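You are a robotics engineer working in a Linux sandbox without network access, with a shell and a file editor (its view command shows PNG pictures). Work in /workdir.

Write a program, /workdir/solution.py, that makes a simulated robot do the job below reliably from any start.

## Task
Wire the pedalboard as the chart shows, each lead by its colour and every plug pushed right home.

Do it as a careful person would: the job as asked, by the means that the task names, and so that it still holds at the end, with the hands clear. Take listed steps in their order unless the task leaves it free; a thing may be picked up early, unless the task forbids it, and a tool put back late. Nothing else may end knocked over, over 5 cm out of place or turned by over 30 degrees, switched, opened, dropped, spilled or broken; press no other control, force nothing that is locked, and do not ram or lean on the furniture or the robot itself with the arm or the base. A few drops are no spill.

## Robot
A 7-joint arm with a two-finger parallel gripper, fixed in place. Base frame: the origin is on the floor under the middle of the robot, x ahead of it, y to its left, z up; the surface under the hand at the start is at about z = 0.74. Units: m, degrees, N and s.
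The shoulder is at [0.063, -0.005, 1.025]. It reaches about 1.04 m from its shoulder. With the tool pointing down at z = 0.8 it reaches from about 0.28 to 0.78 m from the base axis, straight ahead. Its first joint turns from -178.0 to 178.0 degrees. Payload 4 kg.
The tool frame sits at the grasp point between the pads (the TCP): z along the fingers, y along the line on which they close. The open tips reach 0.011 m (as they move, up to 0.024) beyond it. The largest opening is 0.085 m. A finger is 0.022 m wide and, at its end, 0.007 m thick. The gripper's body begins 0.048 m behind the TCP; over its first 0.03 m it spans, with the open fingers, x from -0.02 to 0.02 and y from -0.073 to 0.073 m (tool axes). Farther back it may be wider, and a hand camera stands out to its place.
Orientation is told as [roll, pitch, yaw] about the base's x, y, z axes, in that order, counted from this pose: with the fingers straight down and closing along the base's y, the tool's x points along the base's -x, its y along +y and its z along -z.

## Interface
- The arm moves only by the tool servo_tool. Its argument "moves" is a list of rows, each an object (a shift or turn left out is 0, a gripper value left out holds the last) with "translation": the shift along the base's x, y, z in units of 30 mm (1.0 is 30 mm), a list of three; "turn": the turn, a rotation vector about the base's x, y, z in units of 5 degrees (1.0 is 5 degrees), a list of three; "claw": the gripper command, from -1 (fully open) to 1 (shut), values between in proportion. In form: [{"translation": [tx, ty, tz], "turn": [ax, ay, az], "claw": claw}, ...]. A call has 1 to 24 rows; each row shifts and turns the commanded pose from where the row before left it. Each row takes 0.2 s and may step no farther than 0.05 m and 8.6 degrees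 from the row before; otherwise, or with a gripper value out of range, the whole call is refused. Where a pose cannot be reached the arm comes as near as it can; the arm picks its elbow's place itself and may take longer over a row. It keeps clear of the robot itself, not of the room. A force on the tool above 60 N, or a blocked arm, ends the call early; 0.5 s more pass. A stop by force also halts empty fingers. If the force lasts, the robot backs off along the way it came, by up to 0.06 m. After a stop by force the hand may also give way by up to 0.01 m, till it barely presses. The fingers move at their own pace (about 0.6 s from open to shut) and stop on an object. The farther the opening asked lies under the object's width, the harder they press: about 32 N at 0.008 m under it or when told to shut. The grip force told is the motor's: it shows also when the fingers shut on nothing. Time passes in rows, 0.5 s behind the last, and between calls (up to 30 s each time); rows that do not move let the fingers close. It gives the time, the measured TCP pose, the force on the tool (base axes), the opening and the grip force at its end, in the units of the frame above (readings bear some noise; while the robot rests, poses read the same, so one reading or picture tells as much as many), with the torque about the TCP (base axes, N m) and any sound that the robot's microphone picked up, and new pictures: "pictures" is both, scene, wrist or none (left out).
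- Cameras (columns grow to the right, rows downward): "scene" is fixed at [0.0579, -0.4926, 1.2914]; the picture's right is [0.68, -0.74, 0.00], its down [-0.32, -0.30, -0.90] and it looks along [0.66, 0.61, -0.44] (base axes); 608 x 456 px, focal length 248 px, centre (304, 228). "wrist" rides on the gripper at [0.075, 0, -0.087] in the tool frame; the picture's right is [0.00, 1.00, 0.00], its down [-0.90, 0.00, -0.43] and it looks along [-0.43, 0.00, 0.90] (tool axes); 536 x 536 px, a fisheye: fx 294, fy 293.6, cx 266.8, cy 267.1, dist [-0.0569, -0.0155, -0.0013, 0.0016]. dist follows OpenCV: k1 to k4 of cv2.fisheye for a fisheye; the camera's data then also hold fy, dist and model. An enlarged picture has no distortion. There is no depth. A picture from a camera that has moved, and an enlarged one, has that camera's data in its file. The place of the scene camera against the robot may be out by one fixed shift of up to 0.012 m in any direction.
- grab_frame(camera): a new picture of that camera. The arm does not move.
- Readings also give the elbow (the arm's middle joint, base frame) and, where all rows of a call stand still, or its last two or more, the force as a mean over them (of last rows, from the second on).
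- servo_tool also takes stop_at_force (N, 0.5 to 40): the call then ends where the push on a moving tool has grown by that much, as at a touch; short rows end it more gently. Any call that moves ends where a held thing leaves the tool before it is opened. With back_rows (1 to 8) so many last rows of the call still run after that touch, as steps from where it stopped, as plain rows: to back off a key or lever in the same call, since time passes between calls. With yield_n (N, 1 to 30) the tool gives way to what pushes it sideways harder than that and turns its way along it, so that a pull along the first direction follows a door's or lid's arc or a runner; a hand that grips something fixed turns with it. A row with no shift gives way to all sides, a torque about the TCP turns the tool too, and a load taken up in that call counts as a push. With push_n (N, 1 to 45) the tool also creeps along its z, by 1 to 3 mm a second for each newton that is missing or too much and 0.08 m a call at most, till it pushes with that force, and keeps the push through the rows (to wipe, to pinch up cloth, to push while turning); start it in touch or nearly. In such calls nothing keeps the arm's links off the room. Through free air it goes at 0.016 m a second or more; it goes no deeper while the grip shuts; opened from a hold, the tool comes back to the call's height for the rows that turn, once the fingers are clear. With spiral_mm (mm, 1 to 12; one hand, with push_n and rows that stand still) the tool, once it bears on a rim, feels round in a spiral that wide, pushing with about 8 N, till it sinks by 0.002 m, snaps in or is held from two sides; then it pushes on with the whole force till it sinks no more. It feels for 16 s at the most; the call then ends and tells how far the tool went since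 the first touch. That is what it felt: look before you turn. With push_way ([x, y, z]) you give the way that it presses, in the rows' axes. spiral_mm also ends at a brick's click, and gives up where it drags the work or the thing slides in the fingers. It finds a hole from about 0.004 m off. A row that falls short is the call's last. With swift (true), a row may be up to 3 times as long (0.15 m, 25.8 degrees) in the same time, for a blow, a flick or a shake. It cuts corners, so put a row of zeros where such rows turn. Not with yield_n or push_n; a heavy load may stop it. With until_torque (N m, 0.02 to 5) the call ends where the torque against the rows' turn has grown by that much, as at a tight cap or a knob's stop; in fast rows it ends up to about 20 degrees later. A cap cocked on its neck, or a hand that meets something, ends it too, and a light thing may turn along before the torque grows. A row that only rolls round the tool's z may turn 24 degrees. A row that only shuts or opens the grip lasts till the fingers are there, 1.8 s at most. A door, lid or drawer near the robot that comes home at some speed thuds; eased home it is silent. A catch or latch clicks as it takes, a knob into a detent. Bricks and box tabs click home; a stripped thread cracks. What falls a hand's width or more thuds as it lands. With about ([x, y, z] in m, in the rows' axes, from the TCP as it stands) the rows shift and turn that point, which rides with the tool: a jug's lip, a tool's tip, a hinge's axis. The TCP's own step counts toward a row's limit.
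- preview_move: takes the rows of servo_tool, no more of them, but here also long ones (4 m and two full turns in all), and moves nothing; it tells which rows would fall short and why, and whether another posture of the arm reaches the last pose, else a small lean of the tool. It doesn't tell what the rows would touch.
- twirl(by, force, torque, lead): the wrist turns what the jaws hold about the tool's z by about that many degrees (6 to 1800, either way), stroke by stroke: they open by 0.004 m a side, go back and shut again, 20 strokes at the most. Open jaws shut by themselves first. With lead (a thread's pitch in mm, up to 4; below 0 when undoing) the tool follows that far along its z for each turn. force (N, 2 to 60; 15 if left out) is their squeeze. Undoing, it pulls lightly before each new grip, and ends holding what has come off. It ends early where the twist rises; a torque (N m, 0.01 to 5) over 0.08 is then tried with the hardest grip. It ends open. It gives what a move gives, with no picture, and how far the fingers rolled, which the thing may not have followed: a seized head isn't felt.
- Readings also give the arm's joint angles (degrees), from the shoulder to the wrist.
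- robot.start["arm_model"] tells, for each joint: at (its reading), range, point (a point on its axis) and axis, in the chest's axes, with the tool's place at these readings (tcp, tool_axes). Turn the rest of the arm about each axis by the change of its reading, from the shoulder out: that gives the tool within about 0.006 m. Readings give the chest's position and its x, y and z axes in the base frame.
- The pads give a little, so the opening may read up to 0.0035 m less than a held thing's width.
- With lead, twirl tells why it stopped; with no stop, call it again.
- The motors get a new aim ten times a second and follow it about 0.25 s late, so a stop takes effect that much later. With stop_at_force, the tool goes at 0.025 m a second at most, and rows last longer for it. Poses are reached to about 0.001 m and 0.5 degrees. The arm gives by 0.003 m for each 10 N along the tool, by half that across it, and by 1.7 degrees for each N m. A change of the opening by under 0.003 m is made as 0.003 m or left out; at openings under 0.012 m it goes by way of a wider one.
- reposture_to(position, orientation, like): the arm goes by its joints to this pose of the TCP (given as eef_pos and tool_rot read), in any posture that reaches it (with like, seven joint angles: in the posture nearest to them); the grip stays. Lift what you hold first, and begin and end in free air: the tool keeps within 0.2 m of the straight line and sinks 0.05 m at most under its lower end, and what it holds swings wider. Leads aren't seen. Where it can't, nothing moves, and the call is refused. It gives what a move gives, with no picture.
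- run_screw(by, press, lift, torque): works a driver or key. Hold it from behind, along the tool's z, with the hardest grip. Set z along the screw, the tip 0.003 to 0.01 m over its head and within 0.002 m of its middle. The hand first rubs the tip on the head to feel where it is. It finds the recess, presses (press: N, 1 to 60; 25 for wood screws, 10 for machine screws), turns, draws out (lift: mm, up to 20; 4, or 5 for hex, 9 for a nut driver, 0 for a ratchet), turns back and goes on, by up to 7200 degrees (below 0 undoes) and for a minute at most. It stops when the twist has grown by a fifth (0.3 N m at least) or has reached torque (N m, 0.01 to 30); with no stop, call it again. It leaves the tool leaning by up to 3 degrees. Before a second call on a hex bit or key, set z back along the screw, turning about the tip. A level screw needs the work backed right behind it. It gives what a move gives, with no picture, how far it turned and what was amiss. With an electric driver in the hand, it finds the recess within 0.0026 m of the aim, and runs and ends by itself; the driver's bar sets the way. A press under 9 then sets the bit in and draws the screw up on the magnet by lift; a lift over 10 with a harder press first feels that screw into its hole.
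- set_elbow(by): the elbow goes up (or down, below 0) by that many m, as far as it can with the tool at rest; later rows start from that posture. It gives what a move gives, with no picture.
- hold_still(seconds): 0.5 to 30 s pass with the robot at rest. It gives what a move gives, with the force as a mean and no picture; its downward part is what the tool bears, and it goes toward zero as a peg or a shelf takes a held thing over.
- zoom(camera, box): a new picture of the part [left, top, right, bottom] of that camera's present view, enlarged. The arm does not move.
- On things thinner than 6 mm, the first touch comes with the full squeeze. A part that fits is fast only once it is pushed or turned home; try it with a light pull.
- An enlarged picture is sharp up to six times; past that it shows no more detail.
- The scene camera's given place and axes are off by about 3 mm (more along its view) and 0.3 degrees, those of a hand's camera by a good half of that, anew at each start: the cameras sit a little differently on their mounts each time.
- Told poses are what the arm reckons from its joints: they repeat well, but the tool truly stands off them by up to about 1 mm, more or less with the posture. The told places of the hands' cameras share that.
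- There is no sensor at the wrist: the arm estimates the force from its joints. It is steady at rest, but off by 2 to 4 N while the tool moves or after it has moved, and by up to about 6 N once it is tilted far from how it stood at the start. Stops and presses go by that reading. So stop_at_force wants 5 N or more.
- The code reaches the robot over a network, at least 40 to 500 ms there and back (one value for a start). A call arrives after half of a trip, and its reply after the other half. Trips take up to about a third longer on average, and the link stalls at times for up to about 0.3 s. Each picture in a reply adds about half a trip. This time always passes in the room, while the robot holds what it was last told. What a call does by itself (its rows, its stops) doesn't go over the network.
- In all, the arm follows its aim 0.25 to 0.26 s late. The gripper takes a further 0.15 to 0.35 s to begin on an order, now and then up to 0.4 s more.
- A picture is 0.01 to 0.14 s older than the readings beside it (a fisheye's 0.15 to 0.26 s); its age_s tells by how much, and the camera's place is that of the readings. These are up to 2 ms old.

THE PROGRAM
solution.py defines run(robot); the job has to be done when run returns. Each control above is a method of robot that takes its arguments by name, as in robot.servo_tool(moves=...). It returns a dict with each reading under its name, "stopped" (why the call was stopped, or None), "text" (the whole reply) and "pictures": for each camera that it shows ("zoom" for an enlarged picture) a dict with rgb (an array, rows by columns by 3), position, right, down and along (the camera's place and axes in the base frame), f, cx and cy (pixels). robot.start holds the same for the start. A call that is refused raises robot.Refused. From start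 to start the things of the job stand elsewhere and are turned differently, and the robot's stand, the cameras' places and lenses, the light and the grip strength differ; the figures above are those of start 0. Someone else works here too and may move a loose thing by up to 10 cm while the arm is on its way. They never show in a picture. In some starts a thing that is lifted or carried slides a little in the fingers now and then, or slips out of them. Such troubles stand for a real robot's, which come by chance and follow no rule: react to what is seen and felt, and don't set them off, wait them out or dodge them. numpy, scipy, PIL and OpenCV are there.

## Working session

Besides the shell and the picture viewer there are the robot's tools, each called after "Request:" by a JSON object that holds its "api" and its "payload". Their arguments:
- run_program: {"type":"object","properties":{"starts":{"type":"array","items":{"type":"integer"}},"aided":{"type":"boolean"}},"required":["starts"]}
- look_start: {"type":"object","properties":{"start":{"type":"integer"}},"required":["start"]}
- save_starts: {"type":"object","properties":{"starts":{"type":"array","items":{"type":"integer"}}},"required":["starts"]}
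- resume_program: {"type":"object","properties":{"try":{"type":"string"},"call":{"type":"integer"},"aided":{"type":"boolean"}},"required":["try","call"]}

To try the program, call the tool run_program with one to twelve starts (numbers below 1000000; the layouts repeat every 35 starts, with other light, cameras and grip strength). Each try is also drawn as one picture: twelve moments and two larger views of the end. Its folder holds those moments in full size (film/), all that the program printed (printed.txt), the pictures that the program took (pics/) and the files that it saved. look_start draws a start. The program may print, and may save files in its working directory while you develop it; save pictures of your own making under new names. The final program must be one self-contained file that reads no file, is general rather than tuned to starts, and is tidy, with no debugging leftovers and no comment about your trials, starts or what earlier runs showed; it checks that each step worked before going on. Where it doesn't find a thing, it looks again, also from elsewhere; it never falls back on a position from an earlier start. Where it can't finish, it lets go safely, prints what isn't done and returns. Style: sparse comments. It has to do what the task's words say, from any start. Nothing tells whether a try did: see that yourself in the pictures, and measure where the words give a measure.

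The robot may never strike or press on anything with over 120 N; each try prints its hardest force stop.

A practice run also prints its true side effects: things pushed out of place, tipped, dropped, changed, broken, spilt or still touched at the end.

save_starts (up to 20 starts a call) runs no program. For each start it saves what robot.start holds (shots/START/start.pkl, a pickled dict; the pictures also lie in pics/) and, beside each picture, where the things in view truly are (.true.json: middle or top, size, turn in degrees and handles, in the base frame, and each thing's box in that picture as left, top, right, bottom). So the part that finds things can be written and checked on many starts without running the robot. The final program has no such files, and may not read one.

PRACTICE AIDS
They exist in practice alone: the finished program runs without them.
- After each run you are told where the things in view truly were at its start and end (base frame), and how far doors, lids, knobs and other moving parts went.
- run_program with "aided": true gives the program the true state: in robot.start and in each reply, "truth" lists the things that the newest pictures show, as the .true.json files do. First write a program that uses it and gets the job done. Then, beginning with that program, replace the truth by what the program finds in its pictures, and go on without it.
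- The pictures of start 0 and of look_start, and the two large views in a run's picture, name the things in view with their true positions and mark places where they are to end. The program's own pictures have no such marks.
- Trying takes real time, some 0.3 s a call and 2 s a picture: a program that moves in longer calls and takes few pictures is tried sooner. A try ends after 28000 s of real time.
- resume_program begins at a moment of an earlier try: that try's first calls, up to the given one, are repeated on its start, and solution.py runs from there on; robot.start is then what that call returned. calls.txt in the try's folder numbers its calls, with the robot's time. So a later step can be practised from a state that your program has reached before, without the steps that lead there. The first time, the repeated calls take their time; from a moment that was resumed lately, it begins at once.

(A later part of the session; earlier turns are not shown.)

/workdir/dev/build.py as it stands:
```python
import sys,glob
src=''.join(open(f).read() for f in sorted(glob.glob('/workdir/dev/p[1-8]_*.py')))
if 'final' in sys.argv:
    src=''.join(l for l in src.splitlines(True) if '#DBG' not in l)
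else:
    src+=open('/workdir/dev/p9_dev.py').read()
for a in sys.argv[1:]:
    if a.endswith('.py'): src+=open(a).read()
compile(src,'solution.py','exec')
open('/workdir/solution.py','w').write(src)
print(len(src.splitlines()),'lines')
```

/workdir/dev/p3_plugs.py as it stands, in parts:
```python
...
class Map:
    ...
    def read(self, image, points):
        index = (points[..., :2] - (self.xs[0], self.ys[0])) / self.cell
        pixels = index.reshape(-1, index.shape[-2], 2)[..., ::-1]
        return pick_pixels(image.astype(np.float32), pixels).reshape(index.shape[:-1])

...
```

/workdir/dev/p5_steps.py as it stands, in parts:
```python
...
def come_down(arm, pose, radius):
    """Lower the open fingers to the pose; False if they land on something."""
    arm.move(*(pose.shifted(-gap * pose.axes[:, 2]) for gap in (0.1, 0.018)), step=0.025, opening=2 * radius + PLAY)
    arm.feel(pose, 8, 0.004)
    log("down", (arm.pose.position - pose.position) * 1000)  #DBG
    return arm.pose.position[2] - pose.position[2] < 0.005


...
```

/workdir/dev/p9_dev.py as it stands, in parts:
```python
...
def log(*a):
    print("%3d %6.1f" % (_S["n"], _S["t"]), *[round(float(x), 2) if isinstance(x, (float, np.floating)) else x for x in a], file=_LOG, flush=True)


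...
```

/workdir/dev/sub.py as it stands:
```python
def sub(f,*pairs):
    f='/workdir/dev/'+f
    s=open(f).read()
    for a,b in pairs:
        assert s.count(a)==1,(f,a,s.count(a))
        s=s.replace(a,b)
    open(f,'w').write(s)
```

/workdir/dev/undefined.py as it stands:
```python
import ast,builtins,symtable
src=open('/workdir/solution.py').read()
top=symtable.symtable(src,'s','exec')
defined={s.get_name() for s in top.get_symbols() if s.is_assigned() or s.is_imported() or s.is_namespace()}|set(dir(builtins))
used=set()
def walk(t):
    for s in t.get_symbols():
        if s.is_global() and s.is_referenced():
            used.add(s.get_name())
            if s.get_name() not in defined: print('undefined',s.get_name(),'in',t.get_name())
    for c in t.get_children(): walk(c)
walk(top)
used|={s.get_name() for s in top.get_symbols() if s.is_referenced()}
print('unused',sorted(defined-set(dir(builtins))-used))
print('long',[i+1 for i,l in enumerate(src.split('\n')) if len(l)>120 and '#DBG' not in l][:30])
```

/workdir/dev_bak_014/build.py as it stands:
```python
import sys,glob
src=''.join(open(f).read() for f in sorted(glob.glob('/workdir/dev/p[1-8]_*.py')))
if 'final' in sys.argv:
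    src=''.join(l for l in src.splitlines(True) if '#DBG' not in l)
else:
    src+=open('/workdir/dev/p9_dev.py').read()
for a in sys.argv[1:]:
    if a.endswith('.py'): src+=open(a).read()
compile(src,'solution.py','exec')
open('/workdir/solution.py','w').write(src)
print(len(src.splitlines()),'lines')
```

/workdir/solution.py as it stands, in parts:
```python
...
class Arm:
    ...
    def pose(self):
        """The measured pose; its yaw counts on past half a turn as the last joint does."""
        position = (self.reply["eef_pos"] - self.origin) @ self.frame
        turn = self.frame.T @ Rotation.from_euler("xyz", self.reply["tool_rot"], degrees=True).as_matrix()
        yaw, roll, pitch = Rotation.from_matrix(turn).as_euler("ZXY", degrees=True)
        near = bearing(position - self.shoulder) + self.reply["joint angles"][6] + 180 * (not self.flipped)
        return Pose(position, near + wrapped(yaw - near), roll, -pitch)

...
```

View /workdir/pics/a.png

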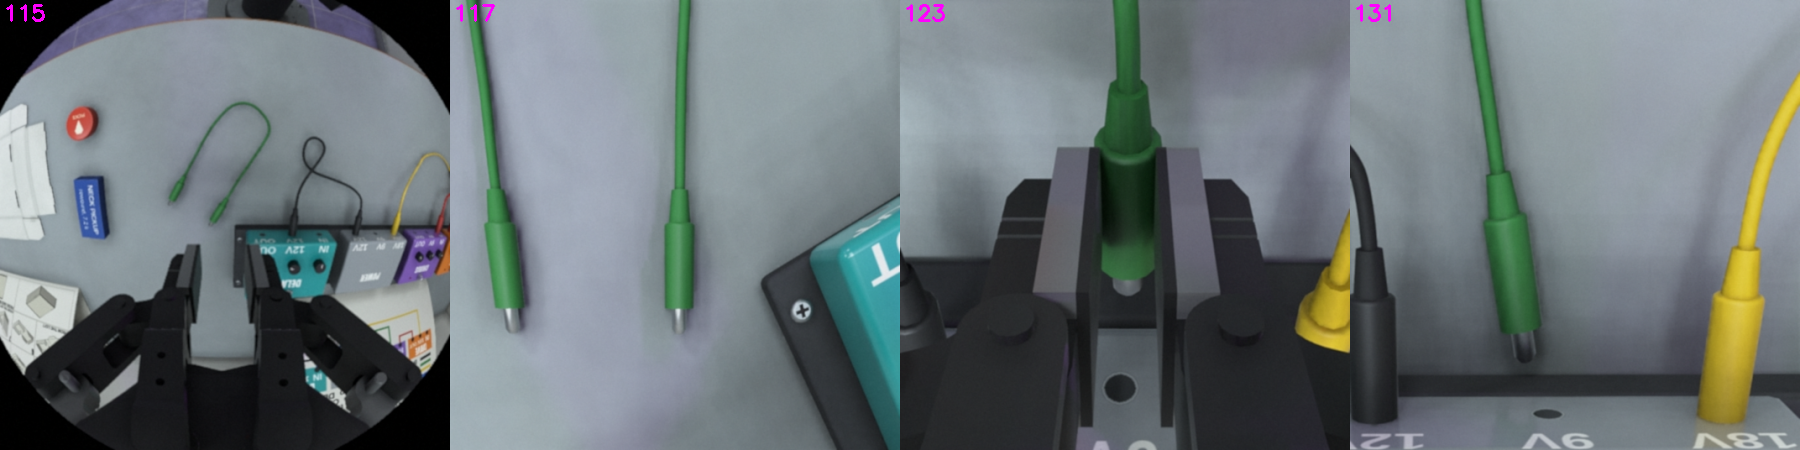

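```bash
cd /workdir && cat > dev/t_down.py <<'E'
import glob,re,sys
for f in sorted(glob.glob('/workdir/runs/0[12][0-9]_start*/log.txt')):
    if f.split('/')[3]<'014': continue
    L=open(f).read().split('\n');kind=None
    for i,l in enumerate(L):
        if ' grasp ' in l: kind='G';g=l
        if ' TOW ' in l: kind='T'
        if ' ANEW ' in l or ' seat ' in l: kind='U'
        m=re.search(r' down \[(.*)\]',l)
        if m and kind=='G':
            z=float(m.group(1).split()[-1])
            if z>1.0:
                nxt=[x.strip()[:90] for x in L[i+1:i+25] if re.search('in hand|pressed|SETBACK',x)][:2]
                print(f.split('/')[3],g.split()[0],g.split()[-2:],z,nxt)
E
python3 dev/t_down.py
```

```text
014_start37 163 ['0', '6'] 2.39 ['169  490.2 in hand blue [ -78.1 -170.6  777. ] yaw -0.1 pitch 1.5 score 0.94', '171  496.8 pressed [ 1.45 -0.16 -2.12] heard: snap']
014_start38 56 ['0', '6'] 2.69 ['62  196.3 in hand red [-78.2 170.2 777.4] yaw -0.1 pitch -3.3 score 0.97', '64  206.1 pressed [ 0.51 -0.21 -9.72] heard: snap']
014_start38 165 ['0', '6'] 3.49 ['171  489.4 in hand blue [ -81.7 -168.8  776.5] yaw 0.8 pitch -0.4 score 1.00', '173  497.6 pressed [ 0.44  0.65 -7.61] heard: snap']
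014_start42 71 ['0', '6'] 7.89 ['75  196.4 SETBACK the fingers did not close on the red plug alone']
014_start43 155 ['0', '6'] 2.49 ['161  457.5 in hand blue [ -81.4 -169.3  776.8] yaw -0.1 pitch -1.6 score 1.00', '163  466.6 pressed [  1.46   0.2  -10.53] heard: snap']
014_start45 56 ['0', '6'] 1.59 ['62  171.8 in hand red [-80.3 170.3 775.3] yaw -0.1 pitch -2.1 score 1.00', '64  183.6 pressed [-8.61 -0.11 -4.04]']
014_start46 142 ['0', '6'] 2.99 ['148  473.8 in hand blue [ -82.3 -170.1  776.2] yaw 0.3 pitch 0.5 score 1.00', '150  480.9 pressed [ 0.48  0.68 -5.67] heard: snap']
017_start47 45 ['0', '6'] 1.49 ['51  156.0 in hand red [-79.9 109.8 776.5] yaw 0.1 pitch 0.3 score 1.00', '53  164.3 pressed [ 2.12 -0.07 -6.48] heard: snap']
017_start47 134 ['0', '6'] 1.79 ['140  427.7 in hand blue [ -81.  -168.8  777.5] yaw -0.2 pitch 0.8 score 1.00', '142  436.0 pressed [ 1.85 -0.37 -6.52] heard: snap']
017_start48 74 ['0', '6'] 1.19 ['80  215.0 in hand red [-82.8 170.2 777.2] yaw 0.0 pitch -1.0 score 1.00', '82  222.6 pressed [ 1.35 -0.41 -4.74] heard: snap']
017_start48 173 ['0', '6'] 1.09 ['179  507.7 in hand blue [ -78.5 -169.9  776.4] yaw 0.3 pitch 0.8 score 1.00', '181  514.5 pressed [ 1.16 -0.14 -2.99] heard: snap']
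017_start50 59 ['0', '6'] 1.09 ['65  189.0 in hand red [-78.7 168.8 775.9] yaw 0.2 pitch -1.7 score 1.00', '67  199.9 pressed [-16.87   0.17  -3.22]']
017_start52 143 ['0', '6'] 2.79 ['149  455.3 in hand blue [ -81.3 -170.9  777.1] yaw 0.6 pitch -1.3 score 1.00', '151  467.9 pressed [-16.52  -0.09  -2.56]']
017_start53 145 ['0', '6'] 2.39 ['151  452.9 in hand blue [ -80.1 -169.3  777.1] yaw 0.6 pitch -2.3 score 1.00', '153  466.4 pressed [-16.29   0.06  -7.22]']
017_start54 31 ['0', '6'] 1.29 ['37  103.7 in hand black [ -51.  -210.9  777.8] yaw 0.3 pitch -5.7 score 0.71', '39  105.2 in hand black [ -58.7 -210.4  777.3] yaw 0.1 pitch -0.6 score 0.71']
017_start57 160 ['0', '6'] 2.09 ['166  442.6 in hand blue [ -79.2 -169.1  776.9] yaw -0.1 pitch 0.4 score 1.00', '168  449.5 pressed [ 1.23 -0.02 -4.24] heard: snap']
017_start58 59 ['0', '6'] 1.39 ['65  197.6 in hand red [-79.7 169.7 775.8] yaw -0.3 pitch -1.5 score 1.00', '67  206.1 pressed [  2.51  -1.01 -10.9 ] heard: snap']
021_start66 145 ['0', '6'] 2.89 ['151  471.4 in hand blue [ -83.4 -167.7  775.6] yaw -0.2 pitch -2.6 score 1.00', '153  483.4 pressed [  2.31  -0.37 -11.46] heard: snap']
021_start67 168 ['0', '6'] 8.99 ['172  389.3 SETBACK the fingers did not close on the black plug alone']
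021_start74 117 ['0', '12'] 3.65 ['123  374.3 in hand green [-58.3 -68.1 778.3] yaw -0.4 pitch -1.2 score 0.97', '125  381.2 pressed [ 5.6  -0.16  3.03]']
021_start77 90 ['0', '6'] 9.29 ['94  255.0 SETBACK the fingers did not close on the blue plug alone']
021_start79 47 ['0', '6'] 2.29 ['53  148.0 in hand yellow [-53.4 209.7 777.8] yaw -0.3 pitch -2.0 score 0.94', '55  155.2 pressed [ 5.3  -0.68  3.4 ] heard: snap']
021_start89 60 ['0', '6'] 1.69 ['66  172.8 in hand black [ -55.  -209.4  781.3] yaw 0.4 pitch -3.7 score 0.68', '68  178.9 pressed [-0.74 -0.11 -0.83] heard: snap']
```

```bash
cd /workdir && cat dev/p1_geometry.py dev/p2_board.py
```

```text
"""Wire the pedalboard: find each plug, pinch it from above and push it home.

Once the board is found, everything is in its frame: the origin lies on the floor under the middle
of the socket faces, x points into the sockets, y to the left, z up.
"""
import re
from dataclasses import astuple, dataclass, replace
from functools import partial

import cv2
import numpy as np
from scipy.optimize import least_squares
from scipy.spatial.transform import Rotation

TABLE = 0.74
SOCKET_Z = TABLE + 0.037
PEDALS = {"DRIVE": 0.21, "CHORUS": 0.07, "POWER": -0.07, "DELAY": -0.21}
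LABELS = {"DRIVE": ("IN", "18V", "OUT"), "CHORUS": ("IN", "9V", "OUT"),
          "POWER": ("18V", "9V", "12V"), "DELAY": ("IN", "12V", "OUT")}
SOCKETS = {f"{pedal} {label}": y + 0.04 * (1 - k)
           for pedal, y in PEDALS.items() for k, label in enumerate(LABELS[pedal])}
PEDAL_HUES = {"DRIVE": (22, 12), "CHORUS": (272, 16), "DELAY": (178, 16)}
HUES = {"red": (0, 9, 0.3), "yellow": (48, 10, 0.25), "green": (122, 22, 0.14), "blue": (217, 11, 0.3)}

X, Y, Z = np.eye(3)
TIPS = 0.024
PAD_HALF = 0.011
PAD_THICK = 0.0075
PLAY = 0.009


@dataclass(frozen=True)
class Kind:
    radius: float
    half: float
    pin: float
    pin_radius: float
    boot: tuple


JACK = Kind(0.007, 0.017, 0.030, 0.0032, (0.0041, 0.0031))
BARREL = Kind(0.0055, 0.014, 0.010, 0.00275, (0.0039, 0.0028))
KINDS = {"red": JACK, "blue": JACK, "yellow": BARREL, "green": BARREL, "black": BARREL}
BOOT = 0.010
LENGTHS = {"red": 0.28, "blue": 0.35, "yellow": 0.39, "green": 0.315, "black": 0.295}


def unit(v):
    return v / (np.linalg.norm(v, axis=-1, keepdims=True) + 1e-12)


def turned(axis, degrees):
    return Rotation.from_rotvec(np.asarray(axis, float) * degrees, degrees=True).as_matrix()


def heading(yaw, pitch=0.0):
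    yaw, pitch = np.radians(yaw), np.radians(pitch)
    return np.array([np.cos(yaw) * np.cos(pitch), np.sin(yaw) * np.cos(pitch), np.sin(pitch)])


def bearing(v):
    return np.degrees(np.arctan2(v[1], v[0]))


def wrapped(degrees):
    return (degrees + 180) % 360 - 180


@dataclass
class Pose:
    """The tool: with no roll or pitch its fingers point down and its camera looks on along yaw."""
    position: np.ndarray
    yaw: float
    roll: float = 0.0
    pitch: float = 0.0

    @property
    def axes(self):
        angles = self.yaw, self.roll, -self.pitch
        return Rotation.from_euler("ZXY", angles, degrees=True).as_matrix() * (-1, 1, -1)

    def shifted(self, by):
        return replace(self, position=self.position + by)

    def towards(self, other, share):
        return Pose(*(a + share * (b - a) for a, b in zip(astuple(self), astuple(other))))

    def place(self, point):
        return self.position + self.axes @ point

    def local(self, points):
        return (points - self.position) @ self.axes

    def putting(self, point, at):
        """This orientation, placed so that a point of the tool's frame lies at a given place."""
        return replace(self, position=at - self.axes @ point)


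@dataclass
class Plug:
    colour: str
    centre: np.ndarray
    yaw: float
    pitch: float = 0.0
    score: float = 0.0

    @property
    def kind(self):
        return KINDS[self.colour]

    @property
    def axis(self):
        return heading(self.yaw, self.pitch)

    def at(self, along):
        return self.centre + along * self.axis

    @property
    def tip(self):
        return self.at(self.kind.half + self.kind.pin)

    def local(self, points):
        """Distances of points along the plug and to its left, seen from above."""
        d = points[..., :2] - self.centre[:2]
        return d @ heading(self.yaw)[:2], d @ heading(self.yaw + 90)[:2]


class View:
    """A picture with its camera, pinhole or fisheye."""

    def __init__(self, picture):
        self.rgb = np.ascontiguousarray(picture["rgb"])
        self.position = np.array(picture["position"], float)
        u, _, vt = np.linalg.svd(np.array([picture[k] for k in ("right", "down", "along")], float))
        self.axes = u @ vt
        self.focal = np.array([picture["f"], picture.get("fy", picture["f"])])
        self.middle = np.array([picture["cx"], picture["cy"]])
        self.dist = picture["dist"] if picture.get("model") == "fisheye" else None

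    def move_to_frame(self, origin, axes):
        self.position = (self.position - origin) @ axes
        self.axes = self.axes @ axes
        return self

    def stretch(self, angle):
        return np.polyval([*self.dist[::-1], 1], np.minimum(angle, 1.3) ** 2)

    def project(self, points):
        q = (np.asarray(points, float) - self.position) @ self.axes.T
        if self.dist is None:
            scale = 1 / np.maximum(q[..., 2], 1e-4)
        else:
            off = np.hypot(q[..., 0], q[..., 1]) + 1e-12
            angle = np.arctan2(off, q[..., 2])
            scale = angle * self.stretch(angle) / off
        return q[..., :2] * scale[..., None] * self.focal + self.middle

    def rays(self, pixels):
        q = (np.asarray(pixels, float) - self.middle) / self.focal
        if self.dist is not None:
            angle = off = np.linalg.norm(q, axis=-1, keepdims=True) + 1e-12
            for _ in range(8):
                angle = off / self.stretch(angle)
            q = q * np.tan(np.minimum(angle, 1.5)) / off
        return unit(np.concatenate([q, np.ones_like(q[..., :1])], -1)) @ self.axes

    def on_level(self, pixels, z):
        rays = self.rays(pixels)
        return self.position + rays * (z - self.position[2]) / np.minimum(rays[..., 2:], -1e-3)

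    def sample(self, points, image=None):
        return pick_pixels(self.rgb if image is None else image, self.project(points))


def pick_pixels(image, pixels):
    pixels = np.clip(pixels, -1e4, 1e4).astype(np.float32)
    return cv2.remap(image, pixels[..., 0], pixels[..., 1], cv2.INTER_LINEAR)


def lattice(xs, ys, zs):
    return np.stack(np.meshgrid(xs, ys, zs, indexing="ij"), -1).reshape(-1, 3)


def level_grid(xs, ys, z):
    return lattice(xs, ys, z).reshape(len(xs), len(ys), 3)


def box(middle, *halves):
    return middle + lattice(*[(-half, half) for half in halves])


def span(half, step):
    return np.arange(-half, half + step / 2, step)


def ramp(value, low, high):
    return np.clip((value - low) / (high - low), 0, 1).astype(np.float32)


def hue_share(rgb, hue, spread, vivid=0.2):
    """How surely each pixel has this hue, 0 to 1."""
    h, s, v = cv2.split(cv2.cvtColor(rgb.astype(np.float32), cv2.COLOR_RGB2HSV))
    return ramp(np.abs(wrapped(h - hue)), 2 * spread, spread) * ramp(s * v / (v + 8), vivid, vivid + 0.15)


def contrast(view, image, points, normals, shifts):
    """How well an outline lies on falling edges of the image, for each of the shifts."""
    inner, outer = (view.sample(points + shifts[:, None] + gap * normals, image) for gap in (-5e-4, 5e-4))
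    return np.sqrt(np.maximum(inner - outer, 0)).sum(1)


def fit_outline(outlines, guess, slack, reaches):
    """Fit a model's outlines to the edges in pictures.

    outlines is a list of (view, image, outline); the image is high inside the model, and
    outline(params) gives points with outward normals. slack is each parameter's prior spread.
    Returns the parameters and the share of points that lie on an edge.
    """
    guess, slack = np.array(guess, float), np.array(slack, float)
    step = np.zeros(len(guess))
    for reach in reaches:
        found = [find_edges(view, image, *outline(guess + step * slack), reach)
                 for view, image, outline in outlines]

        def misses(trial):
            return [np.sum((view.project(outline(guess + trial * slack)[0]) - edge) * normal, 1)
                    for (view, _, outline), (edge, normal, _) in zip(outlines, found)]

        weight = np.concatenate([w for _, _, w in found])
        noise = max(reach / 8, 1e-4)
        step = least_squares(lambda s: np.r_[np.concatenate(misses(s)) * weight / noise * 0.5, 0.5 * s],
                             step, loss="cauchy", f_scale=0.7, max_nfev=12).x
    on_edge = (np.abs(np.concatenate(misses(step))) < 4e-4) & (weight > 0.3)
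    return guess + step * slack, on_edge.mean()


def find_edges(view, image, points, normals, reach):
    """The steepest fall of the image along each normal: its pixel, metres per pixel, and strength."""
    start = view.project(points)
    way = (view.project(points + 1e-4 * normals) - start) / 1e-4
    count = max(5, int(2 * reach * np.median(np.linalg.norm(way, axis=1))) + 3)
    offsets = np.linspace(-reach, reach, 2 * count + 1)
    pixels = start[:, None] + offsets[None, :, None] * way[:, None]
    profile = pick_pixels(image, pixels)
    fall = profile[:, :-4] - profile[:, 4:]
    best = (fall * (1 - 0.3 * (offsets[2:-2] / reach) ** 2))[:, 1:-1].argmax(1) + 1
    rows = np.arange(len(best))
    before, peak, after = (fall[rows, best + k] for k in (-1, 0, 1))
    fraction = np.clip((after - before) / (2 * np.maximum(2 * peak - before - after, 1e-6)), -1, 1)
    shift = offsets[best + 2] + fraction * (offsets[1] - offsets[0])
    inside = ((pixels > 1) & (pixels < np.array(image.shape[::-1]) - 2)).all((1, 2))
    strength = ramp(peak, 0.5, max(0.5 * np.percentile(peak, 70), 3.0)) * inside
    return start + shift[:, None] * way, way / np.sum(way ** 2, 1, keepdims=True), strength


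def guess_board(views):
    """The rough origin and yaw of the row of orange, purple, grey and teal boxes."""
    cell = 0.008
    grid = level_grid(span(1.05, cell), span(1.05, cell), TABLE + 0.055)
    spots = np.zeros((3, *grid.shape[:2]), np.float32)
    for view in views:
        top = view.sample(grid)
        for spot, hue in zip(spots, PEDAL_HUES.values()):
            share = hue_share(top, *hue)
            spot += np.clip(cv2.GaussianBlur(share, (0, 0), 3.5) - 1.3 * cv2.blur(share, (35, 35)), 0, 1)
    spots = np.sqrt(spots + 0.01)
    candidates = []
    for yaw in range(-180, 180, 2):
        score = (grid @ heading(yaw) > 0.3).astype(np.float32)
        for spot, pedal in zip(spots, PEDAL_HUES):
            dx, dy, _ = -PEDALS[pedal] * heading(yaw + 90) / cell
            score *= cv2.warpAffine(spot, np.float32([[1, 0, dy], [0, 1, dx]]), spot.shape)
        best = np.unravel_index(score.argmax(), score.shape)
        candidates.append((score[best], grid[best] * (1, 1, 0) - 0.035 * heading(yaw), yaw))
    return max(candidates, key=lambda c: c[0])[1:]


def find_holes(view):
    """Middles of the dark discs that have a socket's size and shape, on the sockets' level."""
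    bright = cv2.GaussianBlur(view.rgb.max(2).astype(np.float32), (0, 0), 0.8)
    size = int(view.focal[0] * 0.011 / np.linalg.norm(view.position - (0, view.position[1], SOCKET_Z))) | 1
    around = cv2.morphologyEx(bright, cv2.MORPH_CLOSE, np.ones((size, size), np.uint8))
    holes = []
    for darkness in (0.55, 0.7, 0.4):
        dark = (bright < darkness * around).astype(np.uint8)
        for contour in cv2.findContours(dark, cv2.RETR_LIST, cv2.CHAIN_APPROX_NONE)[0]:
            if not 14 < len(contour) < 5 * size:
                continue
            rim = contour[:, 0].astype(float)
            middle = view.on_level(cv2.fitEllipse(contour)[0], SOCKET_Z)
            if abs(middle[0]) > 0.06 or middle[0] - view.position[0] < 0.04:
                continue
            rays = view.rays(rim)
            on_face = view.position + rays * (middle[0] - view.position[0]) / rays[:, :1]
            radii = np.linalg.norm(on_face - middle, axis=1)
            fresh = all(np.linalg.norm(middle - other) > 0.003 for other in holes)
            if 0.0023 < radii.mean() < 0.0043 and radii.std() < 0.14 * radii.mean() and fresh:
                holes.append(middle)
    return holes


def match_sockets(holes):
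    """The board's shift and yaw that put the most sockets on holes, and how many those are."""
    ys = np.array(list(SOCKETS.values()))
    holes = np.reshape(holes, (-1, 3))[:, :2]
    best = (0, np.zeros(3), 0.0)
    for yaw in np.arange(-12, 12.1, 0.5):
        row = ys[:, None] * heading(yaw + 90)[:2]
        for shift in (holes[:, None] - row).reshape(-1, 2):
            gaps = np.linalg.norm(holes[:, None] - row - shift, axis=2)
            hit = gaps.min(0) < 0.003
            if hit.sum() > max(best[0], 2) and np.linalg.norm(shift) < 0.1:
                seen = holes[gaps.argmin(0)[hit]]
                along = unit(np.polyfit(ys[hit], seen, 1)[0])
                origin = (seen - ys[hit, None] * along).mean(0)
                best = (hit.sum(), np.r_[origin, 0], bearing(along) - 90)
    return best


def on_chart(ys, heights):
    """Points of the sheet that leans behind the board."""
    ys, heights = np.meshgrid(ys, heights)
    return np.stack([0.15 + 0.37 * heights, ys, TABLE + heights], -1)


def find_drawing(view):
    """Each socket's place (y, height) at the foot of its box in the chart's drawing; None if that isn't seen."""
    ys, heights = span(0.33, 0.001), np.arange(0.08, 0.21, 0.001)
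    sheet = view.sample(on_chart(ys, heights)).astype(np.float32)
    sheet *= 200 / np.median(sheet[:35, 230:430], (0, 1)).clip(1)
    middles = []
    for hue in PEDAL_HUES.values():
        solid = cv2.morphologyEx(hue_share(sheet, *hue), cv2.MORPH_CLOSE, np.ones((21, 21)))
        fit = cv2.GaussianBlur(cv2.blur(solid, (85, 47)), (0, 0), 4)
        _, cover, _, (column, row) = cv2.minMaxLoc(fit)
        log("cover of box", cover)  #DBG
        if cover < 0.4:
            return None
        middles.append((ys[column], heights[row]))
    line = np.polyfit([PEDALS[pedal] for pedal in PEDAL_HUES], middles, 1)
    return {name: np.array([y, 1]) @ line - (0, 0.023) for name, y in SOCKETS.items()}


def read_lines(view, drawing):
    """The two sockets that each colour's line joins; None unless every lead has just two."""
    chart = {colour: [] for colour in KINDS}
    for name, (y, height) in drawing.items():
        stub = view.sample(on_chart(y + span(0.009, 0.0005), height - 0.006 + span(0.003, 0.001))).astype(np.float32)
        stub /= np.percentile(stub, 70, (0, 1)).clip(1)
        ink = np.median([row[row.min(1).argmin()] for row in stub], 0)
        hue, vivid, _ = cv2.cvtColor(np.float32([[ink]]), cv2.COLOR_RGB2HSV)[0, 0]
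        if ink.min() < 0.75:
            nearest = min(HUES, key=lambda colour: abs(wrapped(hue - HUES[colour][0])))
            chart[nearest if vivid > 0.2 else "black"].append(name)
        log("ink", name, ink, hue, vivid)  #DBG
    return chart if all(len(sockets) == 2 for sockets in chart.values()) else None


def pad_outline(side, opening, eye):
    """The outline of an open finger's pad in the tool frame, as the hand camera sees it."""
    inner = opening / 2
    edges = (((0.0100, inner + 0.001, 0.0100), (0.0100, inner + 0.006, 0.0100), X),
             ((0.0050, inner, 0.0108), (-0.0040, inner, 0.0108), Z),
             ((-0.0095, inner, 0.002), (-0.0095, inner, -0.012), -X),
             ((0.0110, inner + 0.0070, 0.006), (0.0110, inner + 0.0070, 0.002), Y))
    points, normals = [], []
    for start, end, outward in np.array(edges) * (1, side, 1):
        line = np.linspace(start, end, 8)
        normal = unit(np.cross(end - start, line - eye))
        points.append(line)
        normals.append(normal * np.sign(normal @ outward)[:, None])
    return np.concatenate(points), np.concatenate(normals)


def camera_error(views, opening):
    """How far the hand camera truly sits from its told place, from views of both pads in the tool frame."""
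    images = [-cv2.GaussianBlur(view.rgb.astype(np.float32).mean(2), (0, 0), 1.0) for view in views]
    shapes = [pad_outline(side, opening, view.position) for side, view in zip((-1, 1), views)]
    shifts = lattice(*[span(0.006, 0.00075)] * 3)
    rough = shifts[sum(contrast(*seen, *shape, -shifts) for seen, shape in zip(zip(views, images), shapes)).argmax()]
    outlines = [(view, image, lambda shift, p=p, n=n: (p - shift, n))
                for view, image, (p, n) in zip(views, images, shapes)]
    return fit_outline(outlines, rough, [0.004] * 3, (0.001, 0.0006))
```

```bash
cd /workdir && cat dev/p3_plugs.py
```

```text
CORD_STEP = 0.004
BOARD_BOXES = (((-0.005, 0.1), (-0.292, 0.292), (TABLE, TABLE + 0.023)),
               ((-0.001, 0.1), (-0.27, 0.27), (TABLE, TABLE + 0.08)))


def balanced(view):
    """The picture with its colour cast taken out, so that the table is a grey of 160."""
    seen = view.sample(level_grid(np.arange(-0.25, -0.01, 0.004), np.arange(-0.4, 0.4, 0.004), TABLE))
    seen = seen[seen.min(2) > 50].astype(np.float32)
    if len(seen) < 20:
        return view.rgb.astype(np.float32)
    grey = seen[np.ptp(seen, axis=1) < 0.4 * seen.max(1)]
    return view.rgb * (160 / np.median(grey if len(grey) > 10 else seen, 0)).astype(np.float32)


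def colour_image(view, colour):
    """An image that is high on things of this colour."""
    r, g, b = cv2.split(cv2.GaussianBlur(balanced(view), (0, 0), 0.8))
    return {"red": r - (g + b) / 2, "yellow": (r + g) / 2 - b, "green": 2 * g - r - b,
            "blue": b - r, "black": -60 * np.log((r + g + b) / 3 + 10)}[colour]


class Map:
    """Where each lead's colour lies on the table, as one view shows it."""

    def __init__(self, view, middle, radius, cell=0.001):
        self.view, self.cell = view, cell
        self.xs = np.arange(max(middle[0] - radius, -0.34), min(middle[0] + radius, 0.12), cell)
        self.ys = np.arange(middle[1] - radius, middle[1] + radius, cell)
        self.grid = level_grid(self.xs, self.ys, TABLE + 0.005)
        clear = np.pad(np.ones(np.array(view.rgb.shape[:2]) - 4, np.uint8), 2)
        for xs, ys, zs in BOARD_BOXES:
            edges = np.meshgrid(xs, np.linspace(*ys, 30), zs)
            corners = np.stack(edges, -1).reshape(30, 4, 3)
            for piece in np.concatenate([corners[1:], corners[:-1]], 1):
                if ((piece - view.position) @ view.axes[2]).min() > 0.02:
                    cv2.fillConvexPoly(clear, cv2.convexHull(np.int32(view.project(piece))), 0)
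        rays = unit(self.grid - view.position) @ view.axes.T
        self.valid = (view.sample(self.grid, clear) > 0) & (rays[..., 1] < 0.06 * rays[..., 2]) & (rays[..., 2] > 0.55)
        top = view.sample(self.grid, balanced(view))
        self.shares = {colour: hue_share(top, *hue) * self.valid for colour, hue in HUES.items()}
        light = cv2.GaussianBlur(top.max(2), (0, 0), 0.0004 / cell)
        window = np.ones((int(0.03 / cell) | 1,) * 2, np.uint8)
        table = cv2.morphologyEx(np.where(self.valid, top.min(2), 160), cv2.MORPH_CLOSE, window)
        coloured = sum(self.shares.values())
        self.shares["black"] = ramp(light / (table + 1), 0.62, 0.48) * ramp(coloured, 0.5, 0.1) * self.valid
        self.shares["black"] *= ramp(table, 70, 90)
        self.taken = np.max([*self.shares.values(), ~self.valid], 0)

    def read(self, image, points):
        index = (points[..., :2] - (self.xs[0], self.ys[0])) / self.cell
        pixels = index.reshape(-1, index.shape[-2], 2)[..., ::-1]
        return pick_pixels(image.astype(np.float32), pixels).reshape(index.shape[:-1])

    def others(self, colour):
        return np.max([share for name, share in self.shares.items() if name != colour], 0)

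    def lying_over(self, colour):
        """The colours that fill breaks in this colour's lead."""
        lead = np.uint8((self.shares[colour] > 0.4) & (self.grid[..., 0] > -0.28))
        count, labels, stats, _ = cv2.connectedComponentsWithStats(lead)
        pieces = [k for k in range(1, count) if stats[k, cv2.CC_STAT_AREA] * self.cell ** 2 > 2e-4]
        near = [cv2.distanceTransform(np.uint8(labels != k), cv2.DIST_L2, 3) * self.cell for k in pieces]
        breaks = np.sort(near, 0)[:2].sum(0) < 0.02 if len(pieces) > 1 else False
        log("over", colour, {name: round((share * breaks).sum()) for name, share in self.shares.items() if name != colour and (share * breaks).sum() > 2})  #DBG
        return [name for name, share in self.shares.items()
                if name != colour and (share * breaks).sum() * self.cell ** 2 > 6e-5]

    def crowding(self, point, yaw, radius):
        """Square millimetres of things where the fingers would come down on either side of this point."""
        lefts = np.arange(radius + 0.0025, radius + PLAY / 2 + PAD_THICK + 0.001, 0.001)
        patch = lattice(span(0.012, 0.001), np.r_[lefts, -lefts], 0)
        return self.read(self.taken, point + patch @ turned(Z, yaw).T).sum()

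    def trace(self, colour, start, yaw, length):
        """Points along a cord, as far as it can be followed from a start, under other cords too."""
        own = cv2.GaussianBlur(self.shares[colour], (0, 0), 0.001 / self.cell)
        worth = np.maximum(own, 0.5 * self.others(colour))
        turns = np.radians(span(12, 6))
        paths, yaws, scores = np.array([[start[:2]]]), np.radians([yaw]), np.zeros(1)
        for _ in range(int(length / CORD_STEP)):
            yaws = np.add.outer(yaws, turns).ravel()
            paths = np.repeat(paths, len(turns), 0)
            ends = paths[:, -1] + CORD_STEP * np.c_[np.cos(yaws), np.sin(yaws)]
            scores = np.add.outer(scores, -4 * turns ** 2).ravel() + self.read(worth, ends)
            order = np.argsort(-scores)
            distinct = np.unique(np.c_[ends / 0.001, yaws / 0.1][order].round(), axis=0, return_index=True)[1]
            keep = order[np.sort(distinct)[:300]]
            paths, yaws, scores = np.concatenate([paths, ends[:, None]], 1)[keep], yaws[keep], scores[keep]
        seen = np.cumsum(self.read(own, paths[0]) - 0.3).argmax() + 1
        return np.c_[paths[0], np.full(len(paths[0]), TABLE)][:seen]

    def plugs(self, colour):
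        """Loose plugs of this colour, the surest first."""
        kind, share = KINDS[colour], self.shares[colour]
        thick = cv2.GaussianBlur(share, (0, 0), 0.6 * kind.radius / self.cell)
        others = np.max([s for name, s in self.shares.items() if name not in (colour, "black")], 0)
        filled = np.maximum(share, 0.7 * (others if colour == "black" else self.others(colour)))
        found = []
        for _ in range(8):
            peak = np.unravel_index(thick.argmax(), thick.shape)
            if thick[peak] < 0.62:
                break
            plug = self.match_plug(colour, self.grid[peak], filled)
            near = np.linalg.norm(self.grid - self.grid[peak], axis=2) < 0.008
            if plug.score > 0.45:
                along, left = plug.local(self.grid)
                near |= (np.abs(along) < kind.half + 0.006) & (np.abs(left) < kind.radius + 0.002)
                found.append(plug)
            thick[near] = 0
        found.sort(key=lambda p: -p.score)
        return [p for k, p in enumerate(found)
                if all(np.linalg.norm(p.centre - q.centre) > 1.7 * kind.radius for q in found[:k])]

    def match_plug(self, colour, near, filled):
        """The best fit of a plug's shape round a thick spot: full body, bare flanks and nose, cord behind."""
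        kind, share = KINDS[colour], self.shares[colour]
        ray = unit(near - self.view.position)
        best = Plug(colour, near, 0.0, score=-9)
        along, left = np.meshgrid(np.arange(-0.014, 0.0141, 0.001), np.arange(-0.002, 0.0021, 0.001))
        for yaw in range(-180, 180, 5):
            axis, side = heading(yaw), heading(yaw + 90)
            wide = 1 / np.sqrt(1 - (ray @ side) ** 2)
            half, radius = kind.half + 0.8 * kind.radius * abs(ray @ axis / ray[2]), kind.radius * wide
            centres = near + along.reshape(-1, 1) * axis + left.reshape(-1, 1) * side

            def mean(image, s, n):
                s, n = np.meshgrid(np.linspace(*s, 9), np.r_[n, np.negative(n)])
                return self.read(image, centres[:, None] + s.reshape(-1, 1) * axis + n.reshape(-1, 1) * side).mean(1)

            score = (mean(filled, (0.001 - half, half - 0.001), (0.5 * radius, radius - 0.001))
                     - 0.5 * mean(share, (-half, half), (radius + 0.0012, radius + 0.003))
                     - 0.4 * mean(share, (half + 0.001, half + 0.009), (0.8 * radius,))
                     - 0.3 * mean(share, (half + 0.004, half + 0.026), (0.0003,)) * (colour != "black")
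                     - 0.3 * mean(share, (half + 0.013, half + 0.026), (0.0003,)) * (colour == "black")
                     - 0.3 * mean(share, (-half - 0.009, -half - 0.001), (radius - 0.0003,))
                     + 0.4 * (mean(filled, (-half - 0.022, -half - 0.002), (0.0003,)) - 1))
            k = score.argmax()
            if score[k] > best.score:
                best = Plug(colour, centres[k] * (1, 1, 0) + (TABLE + kind.radius) * Z, float(yaw), score=score[k])
        return best


def plug_outline(plug, eye, flanks=True):
    """Points and outward normals on the outline of the plug's body and boot, as seen from the eye."""
    kind, axis = plug.kind, plug.axis
    points, normals = [], []
    for end, rounding in ((1, 0.0), (-1, 0.001)):
        middle = plug.at(end * (kind.half - rounding))
        ray = unit(middle - eye)
        side = unit(np.cross(axis, ray))
        angles = np.radians([30, 45, 60])
        if end > 0:
            rim = (0.15, 0.35, 0.55, 0.75, 0.9) if ray @ axis > -0.1 else (0.75, 0.9)
            angles = np.arctan((abs(ray @ axis) + 1e-4) * np.tan(rim))
        angles = np.r_[angles, -angles][:, None]
        normal = end * np.cos(angles) * np.cross(ray, side) + np.sin(angles) * side
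        radial = unit(normal - np.outer(normal @ axis, axis))
        points += list(middle + (kind.radius - rounding) * radial + rounding * normal)
        normals += list(normal)
    widths = [(-kind.half - BOOT * t, np.interp(t, (0, 1), kind.boot)) for t in (0.55, 0.7, 0.85)]
    widths += [(t * (kind.half - 0.0015), kind.radius) for t in (np.linspace(-1, 1, 7) if flanks else (-1,))]
    side = unit(np.cross(axis, plug.centre - eye))
    for along, radius in widths:
        points += [plug.at(along) + radius * side, plug.at(along) - radius * side]
        normals += [side, -side]
    return np.array(points), np.array(normals)


def tip_outline(plug, eye):
    """Points and outward normals round the rounded end of the pin."""
    middle = plug.tip - plug.kind.pin_radius * plug.axis
    ray = unit(middle - eye)
    side = unit(np.cross(plug.axis, ray))
    angles = np.radians(span(63, 14))[:, None]
    normals = np.cos(angles) * np.cross(ray, side) + np.sin(angles) * side
    return middle + plug.kind.pin_radius * normals, normals


def fit_plug(plug, parts, slack, reaches):
    """Fit a plug's pose (x, y, z, yaw, pitch) to its outlines; the score is the share that fits."""
    def posed(params):
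        return Plug(plug.colour, params[:3], params[3], params[4])

    outlines = [(view, image, lambda params, shape=shape, eye=view.position: shape(posed(params), eye))
                for view, image, shape in parts]
    params, share = fit_outline(outlines, [*plug.centre, plug.yaw, plug.pitch], slack, reaches)
    return replace(posed(params), score=share)


def measure_still(plug, view, slack=(0.003, 0.003, 1e-4, 5, 0.1)):
    return fit_plug(plug, [(view, colour_image(view, plug.colour), plug_outline)], slack, (0.003, 0.0015, 0.0008))


def measure_held(plug, view):
    """The pose of a plug between the pads, with its tip before the dark board, however it has slid or tilted."""
    light = cv2.GaussianBlur(balanced(view).max(2), (0, 0), 1.0)
    parts = [(view, colour_image(view, plug.colour), partial(plug_outline, flanks=False)), (view, light, tip_outline)]
    shifts = lattice(span(0.009, 0.0006), (-0.0005, 0, 0.0005), np.arange(-0.006, 0.012, 0.0006))
    unlikely = np.abs(shifts) @ (7, 0, 4)
    best = (0, plug)
    for tilt in span(28, 2):
        tilted = replace(plug, pitch=plug.pitch + tilt)
        match = sum(contrast(view, image, *shape(tilted, view.position), shifts) for _, image, shape in parts)
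        match *= 1 - unlikely - 0.002 * abs(tilt)
        if match.max() > best[0]:
            best = (match.max(), replace(tilted, centre=plug.centre + shifts[match.argmax()]))
    return fit_plug(best[1], parts, (0.0005, 0.0005, 0.001, 1, 2), (0.001, 0.0007))


def measure_plugged(colour, hole, view):
    """The plug that sticks in this hole, however far, or None."""
    kind, image = KINDS[colour], colour_image(view, colour)
    home = Plug(colour, hole - kind.half * X, 0.0)
    shifts = lattice(np.arange(-kind.pin, 0.002, 0.0005), span(0.002, 0.0005), 0)
    best = contrast(view, image, *plug_outline(home, view.position), shifts).argmax()
    plug = measure_still(replace(home, centre=home.centre + shifts[best]), view, (0.001, 0.001, 1e-6, 2, 0.001))
    body = view.sample(plug.centre + lattice(span(0.01, 0.001), span(0.002, 0.001), 0)[None], balanced(view))
    coloured = hue_share(body, *HUES[colour]) if colour in HUES else body.max(2) < 100
    return plug if plug.score > 0.5 and coloured.mean() > 0.5 and abs(plug.tip[1] - hole[1]) < 0.004 else None
```

```bash
cd /workdir/dev && python3 - <<'E'
from sub import sub
sub('p5_steps.py',("return arm.pose.position[2] - pose.position[2] < 0.005","return arm.pose.position[2] - pose.position[2] < radius - 0.0025"))
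E
python3 build.py && python3 undefined.py; grep -n "radius - 0.0025" ../solution.py
```

```text
1438 lines
unused ['LABELS', '_time', 'resumed', 'run']
long [1353, 1357, 1365, 1376, 1377, 1407, 1408, 1428]
905:    return arm.pose.position[2] - pose.position[2] < radius - 0.0025
```

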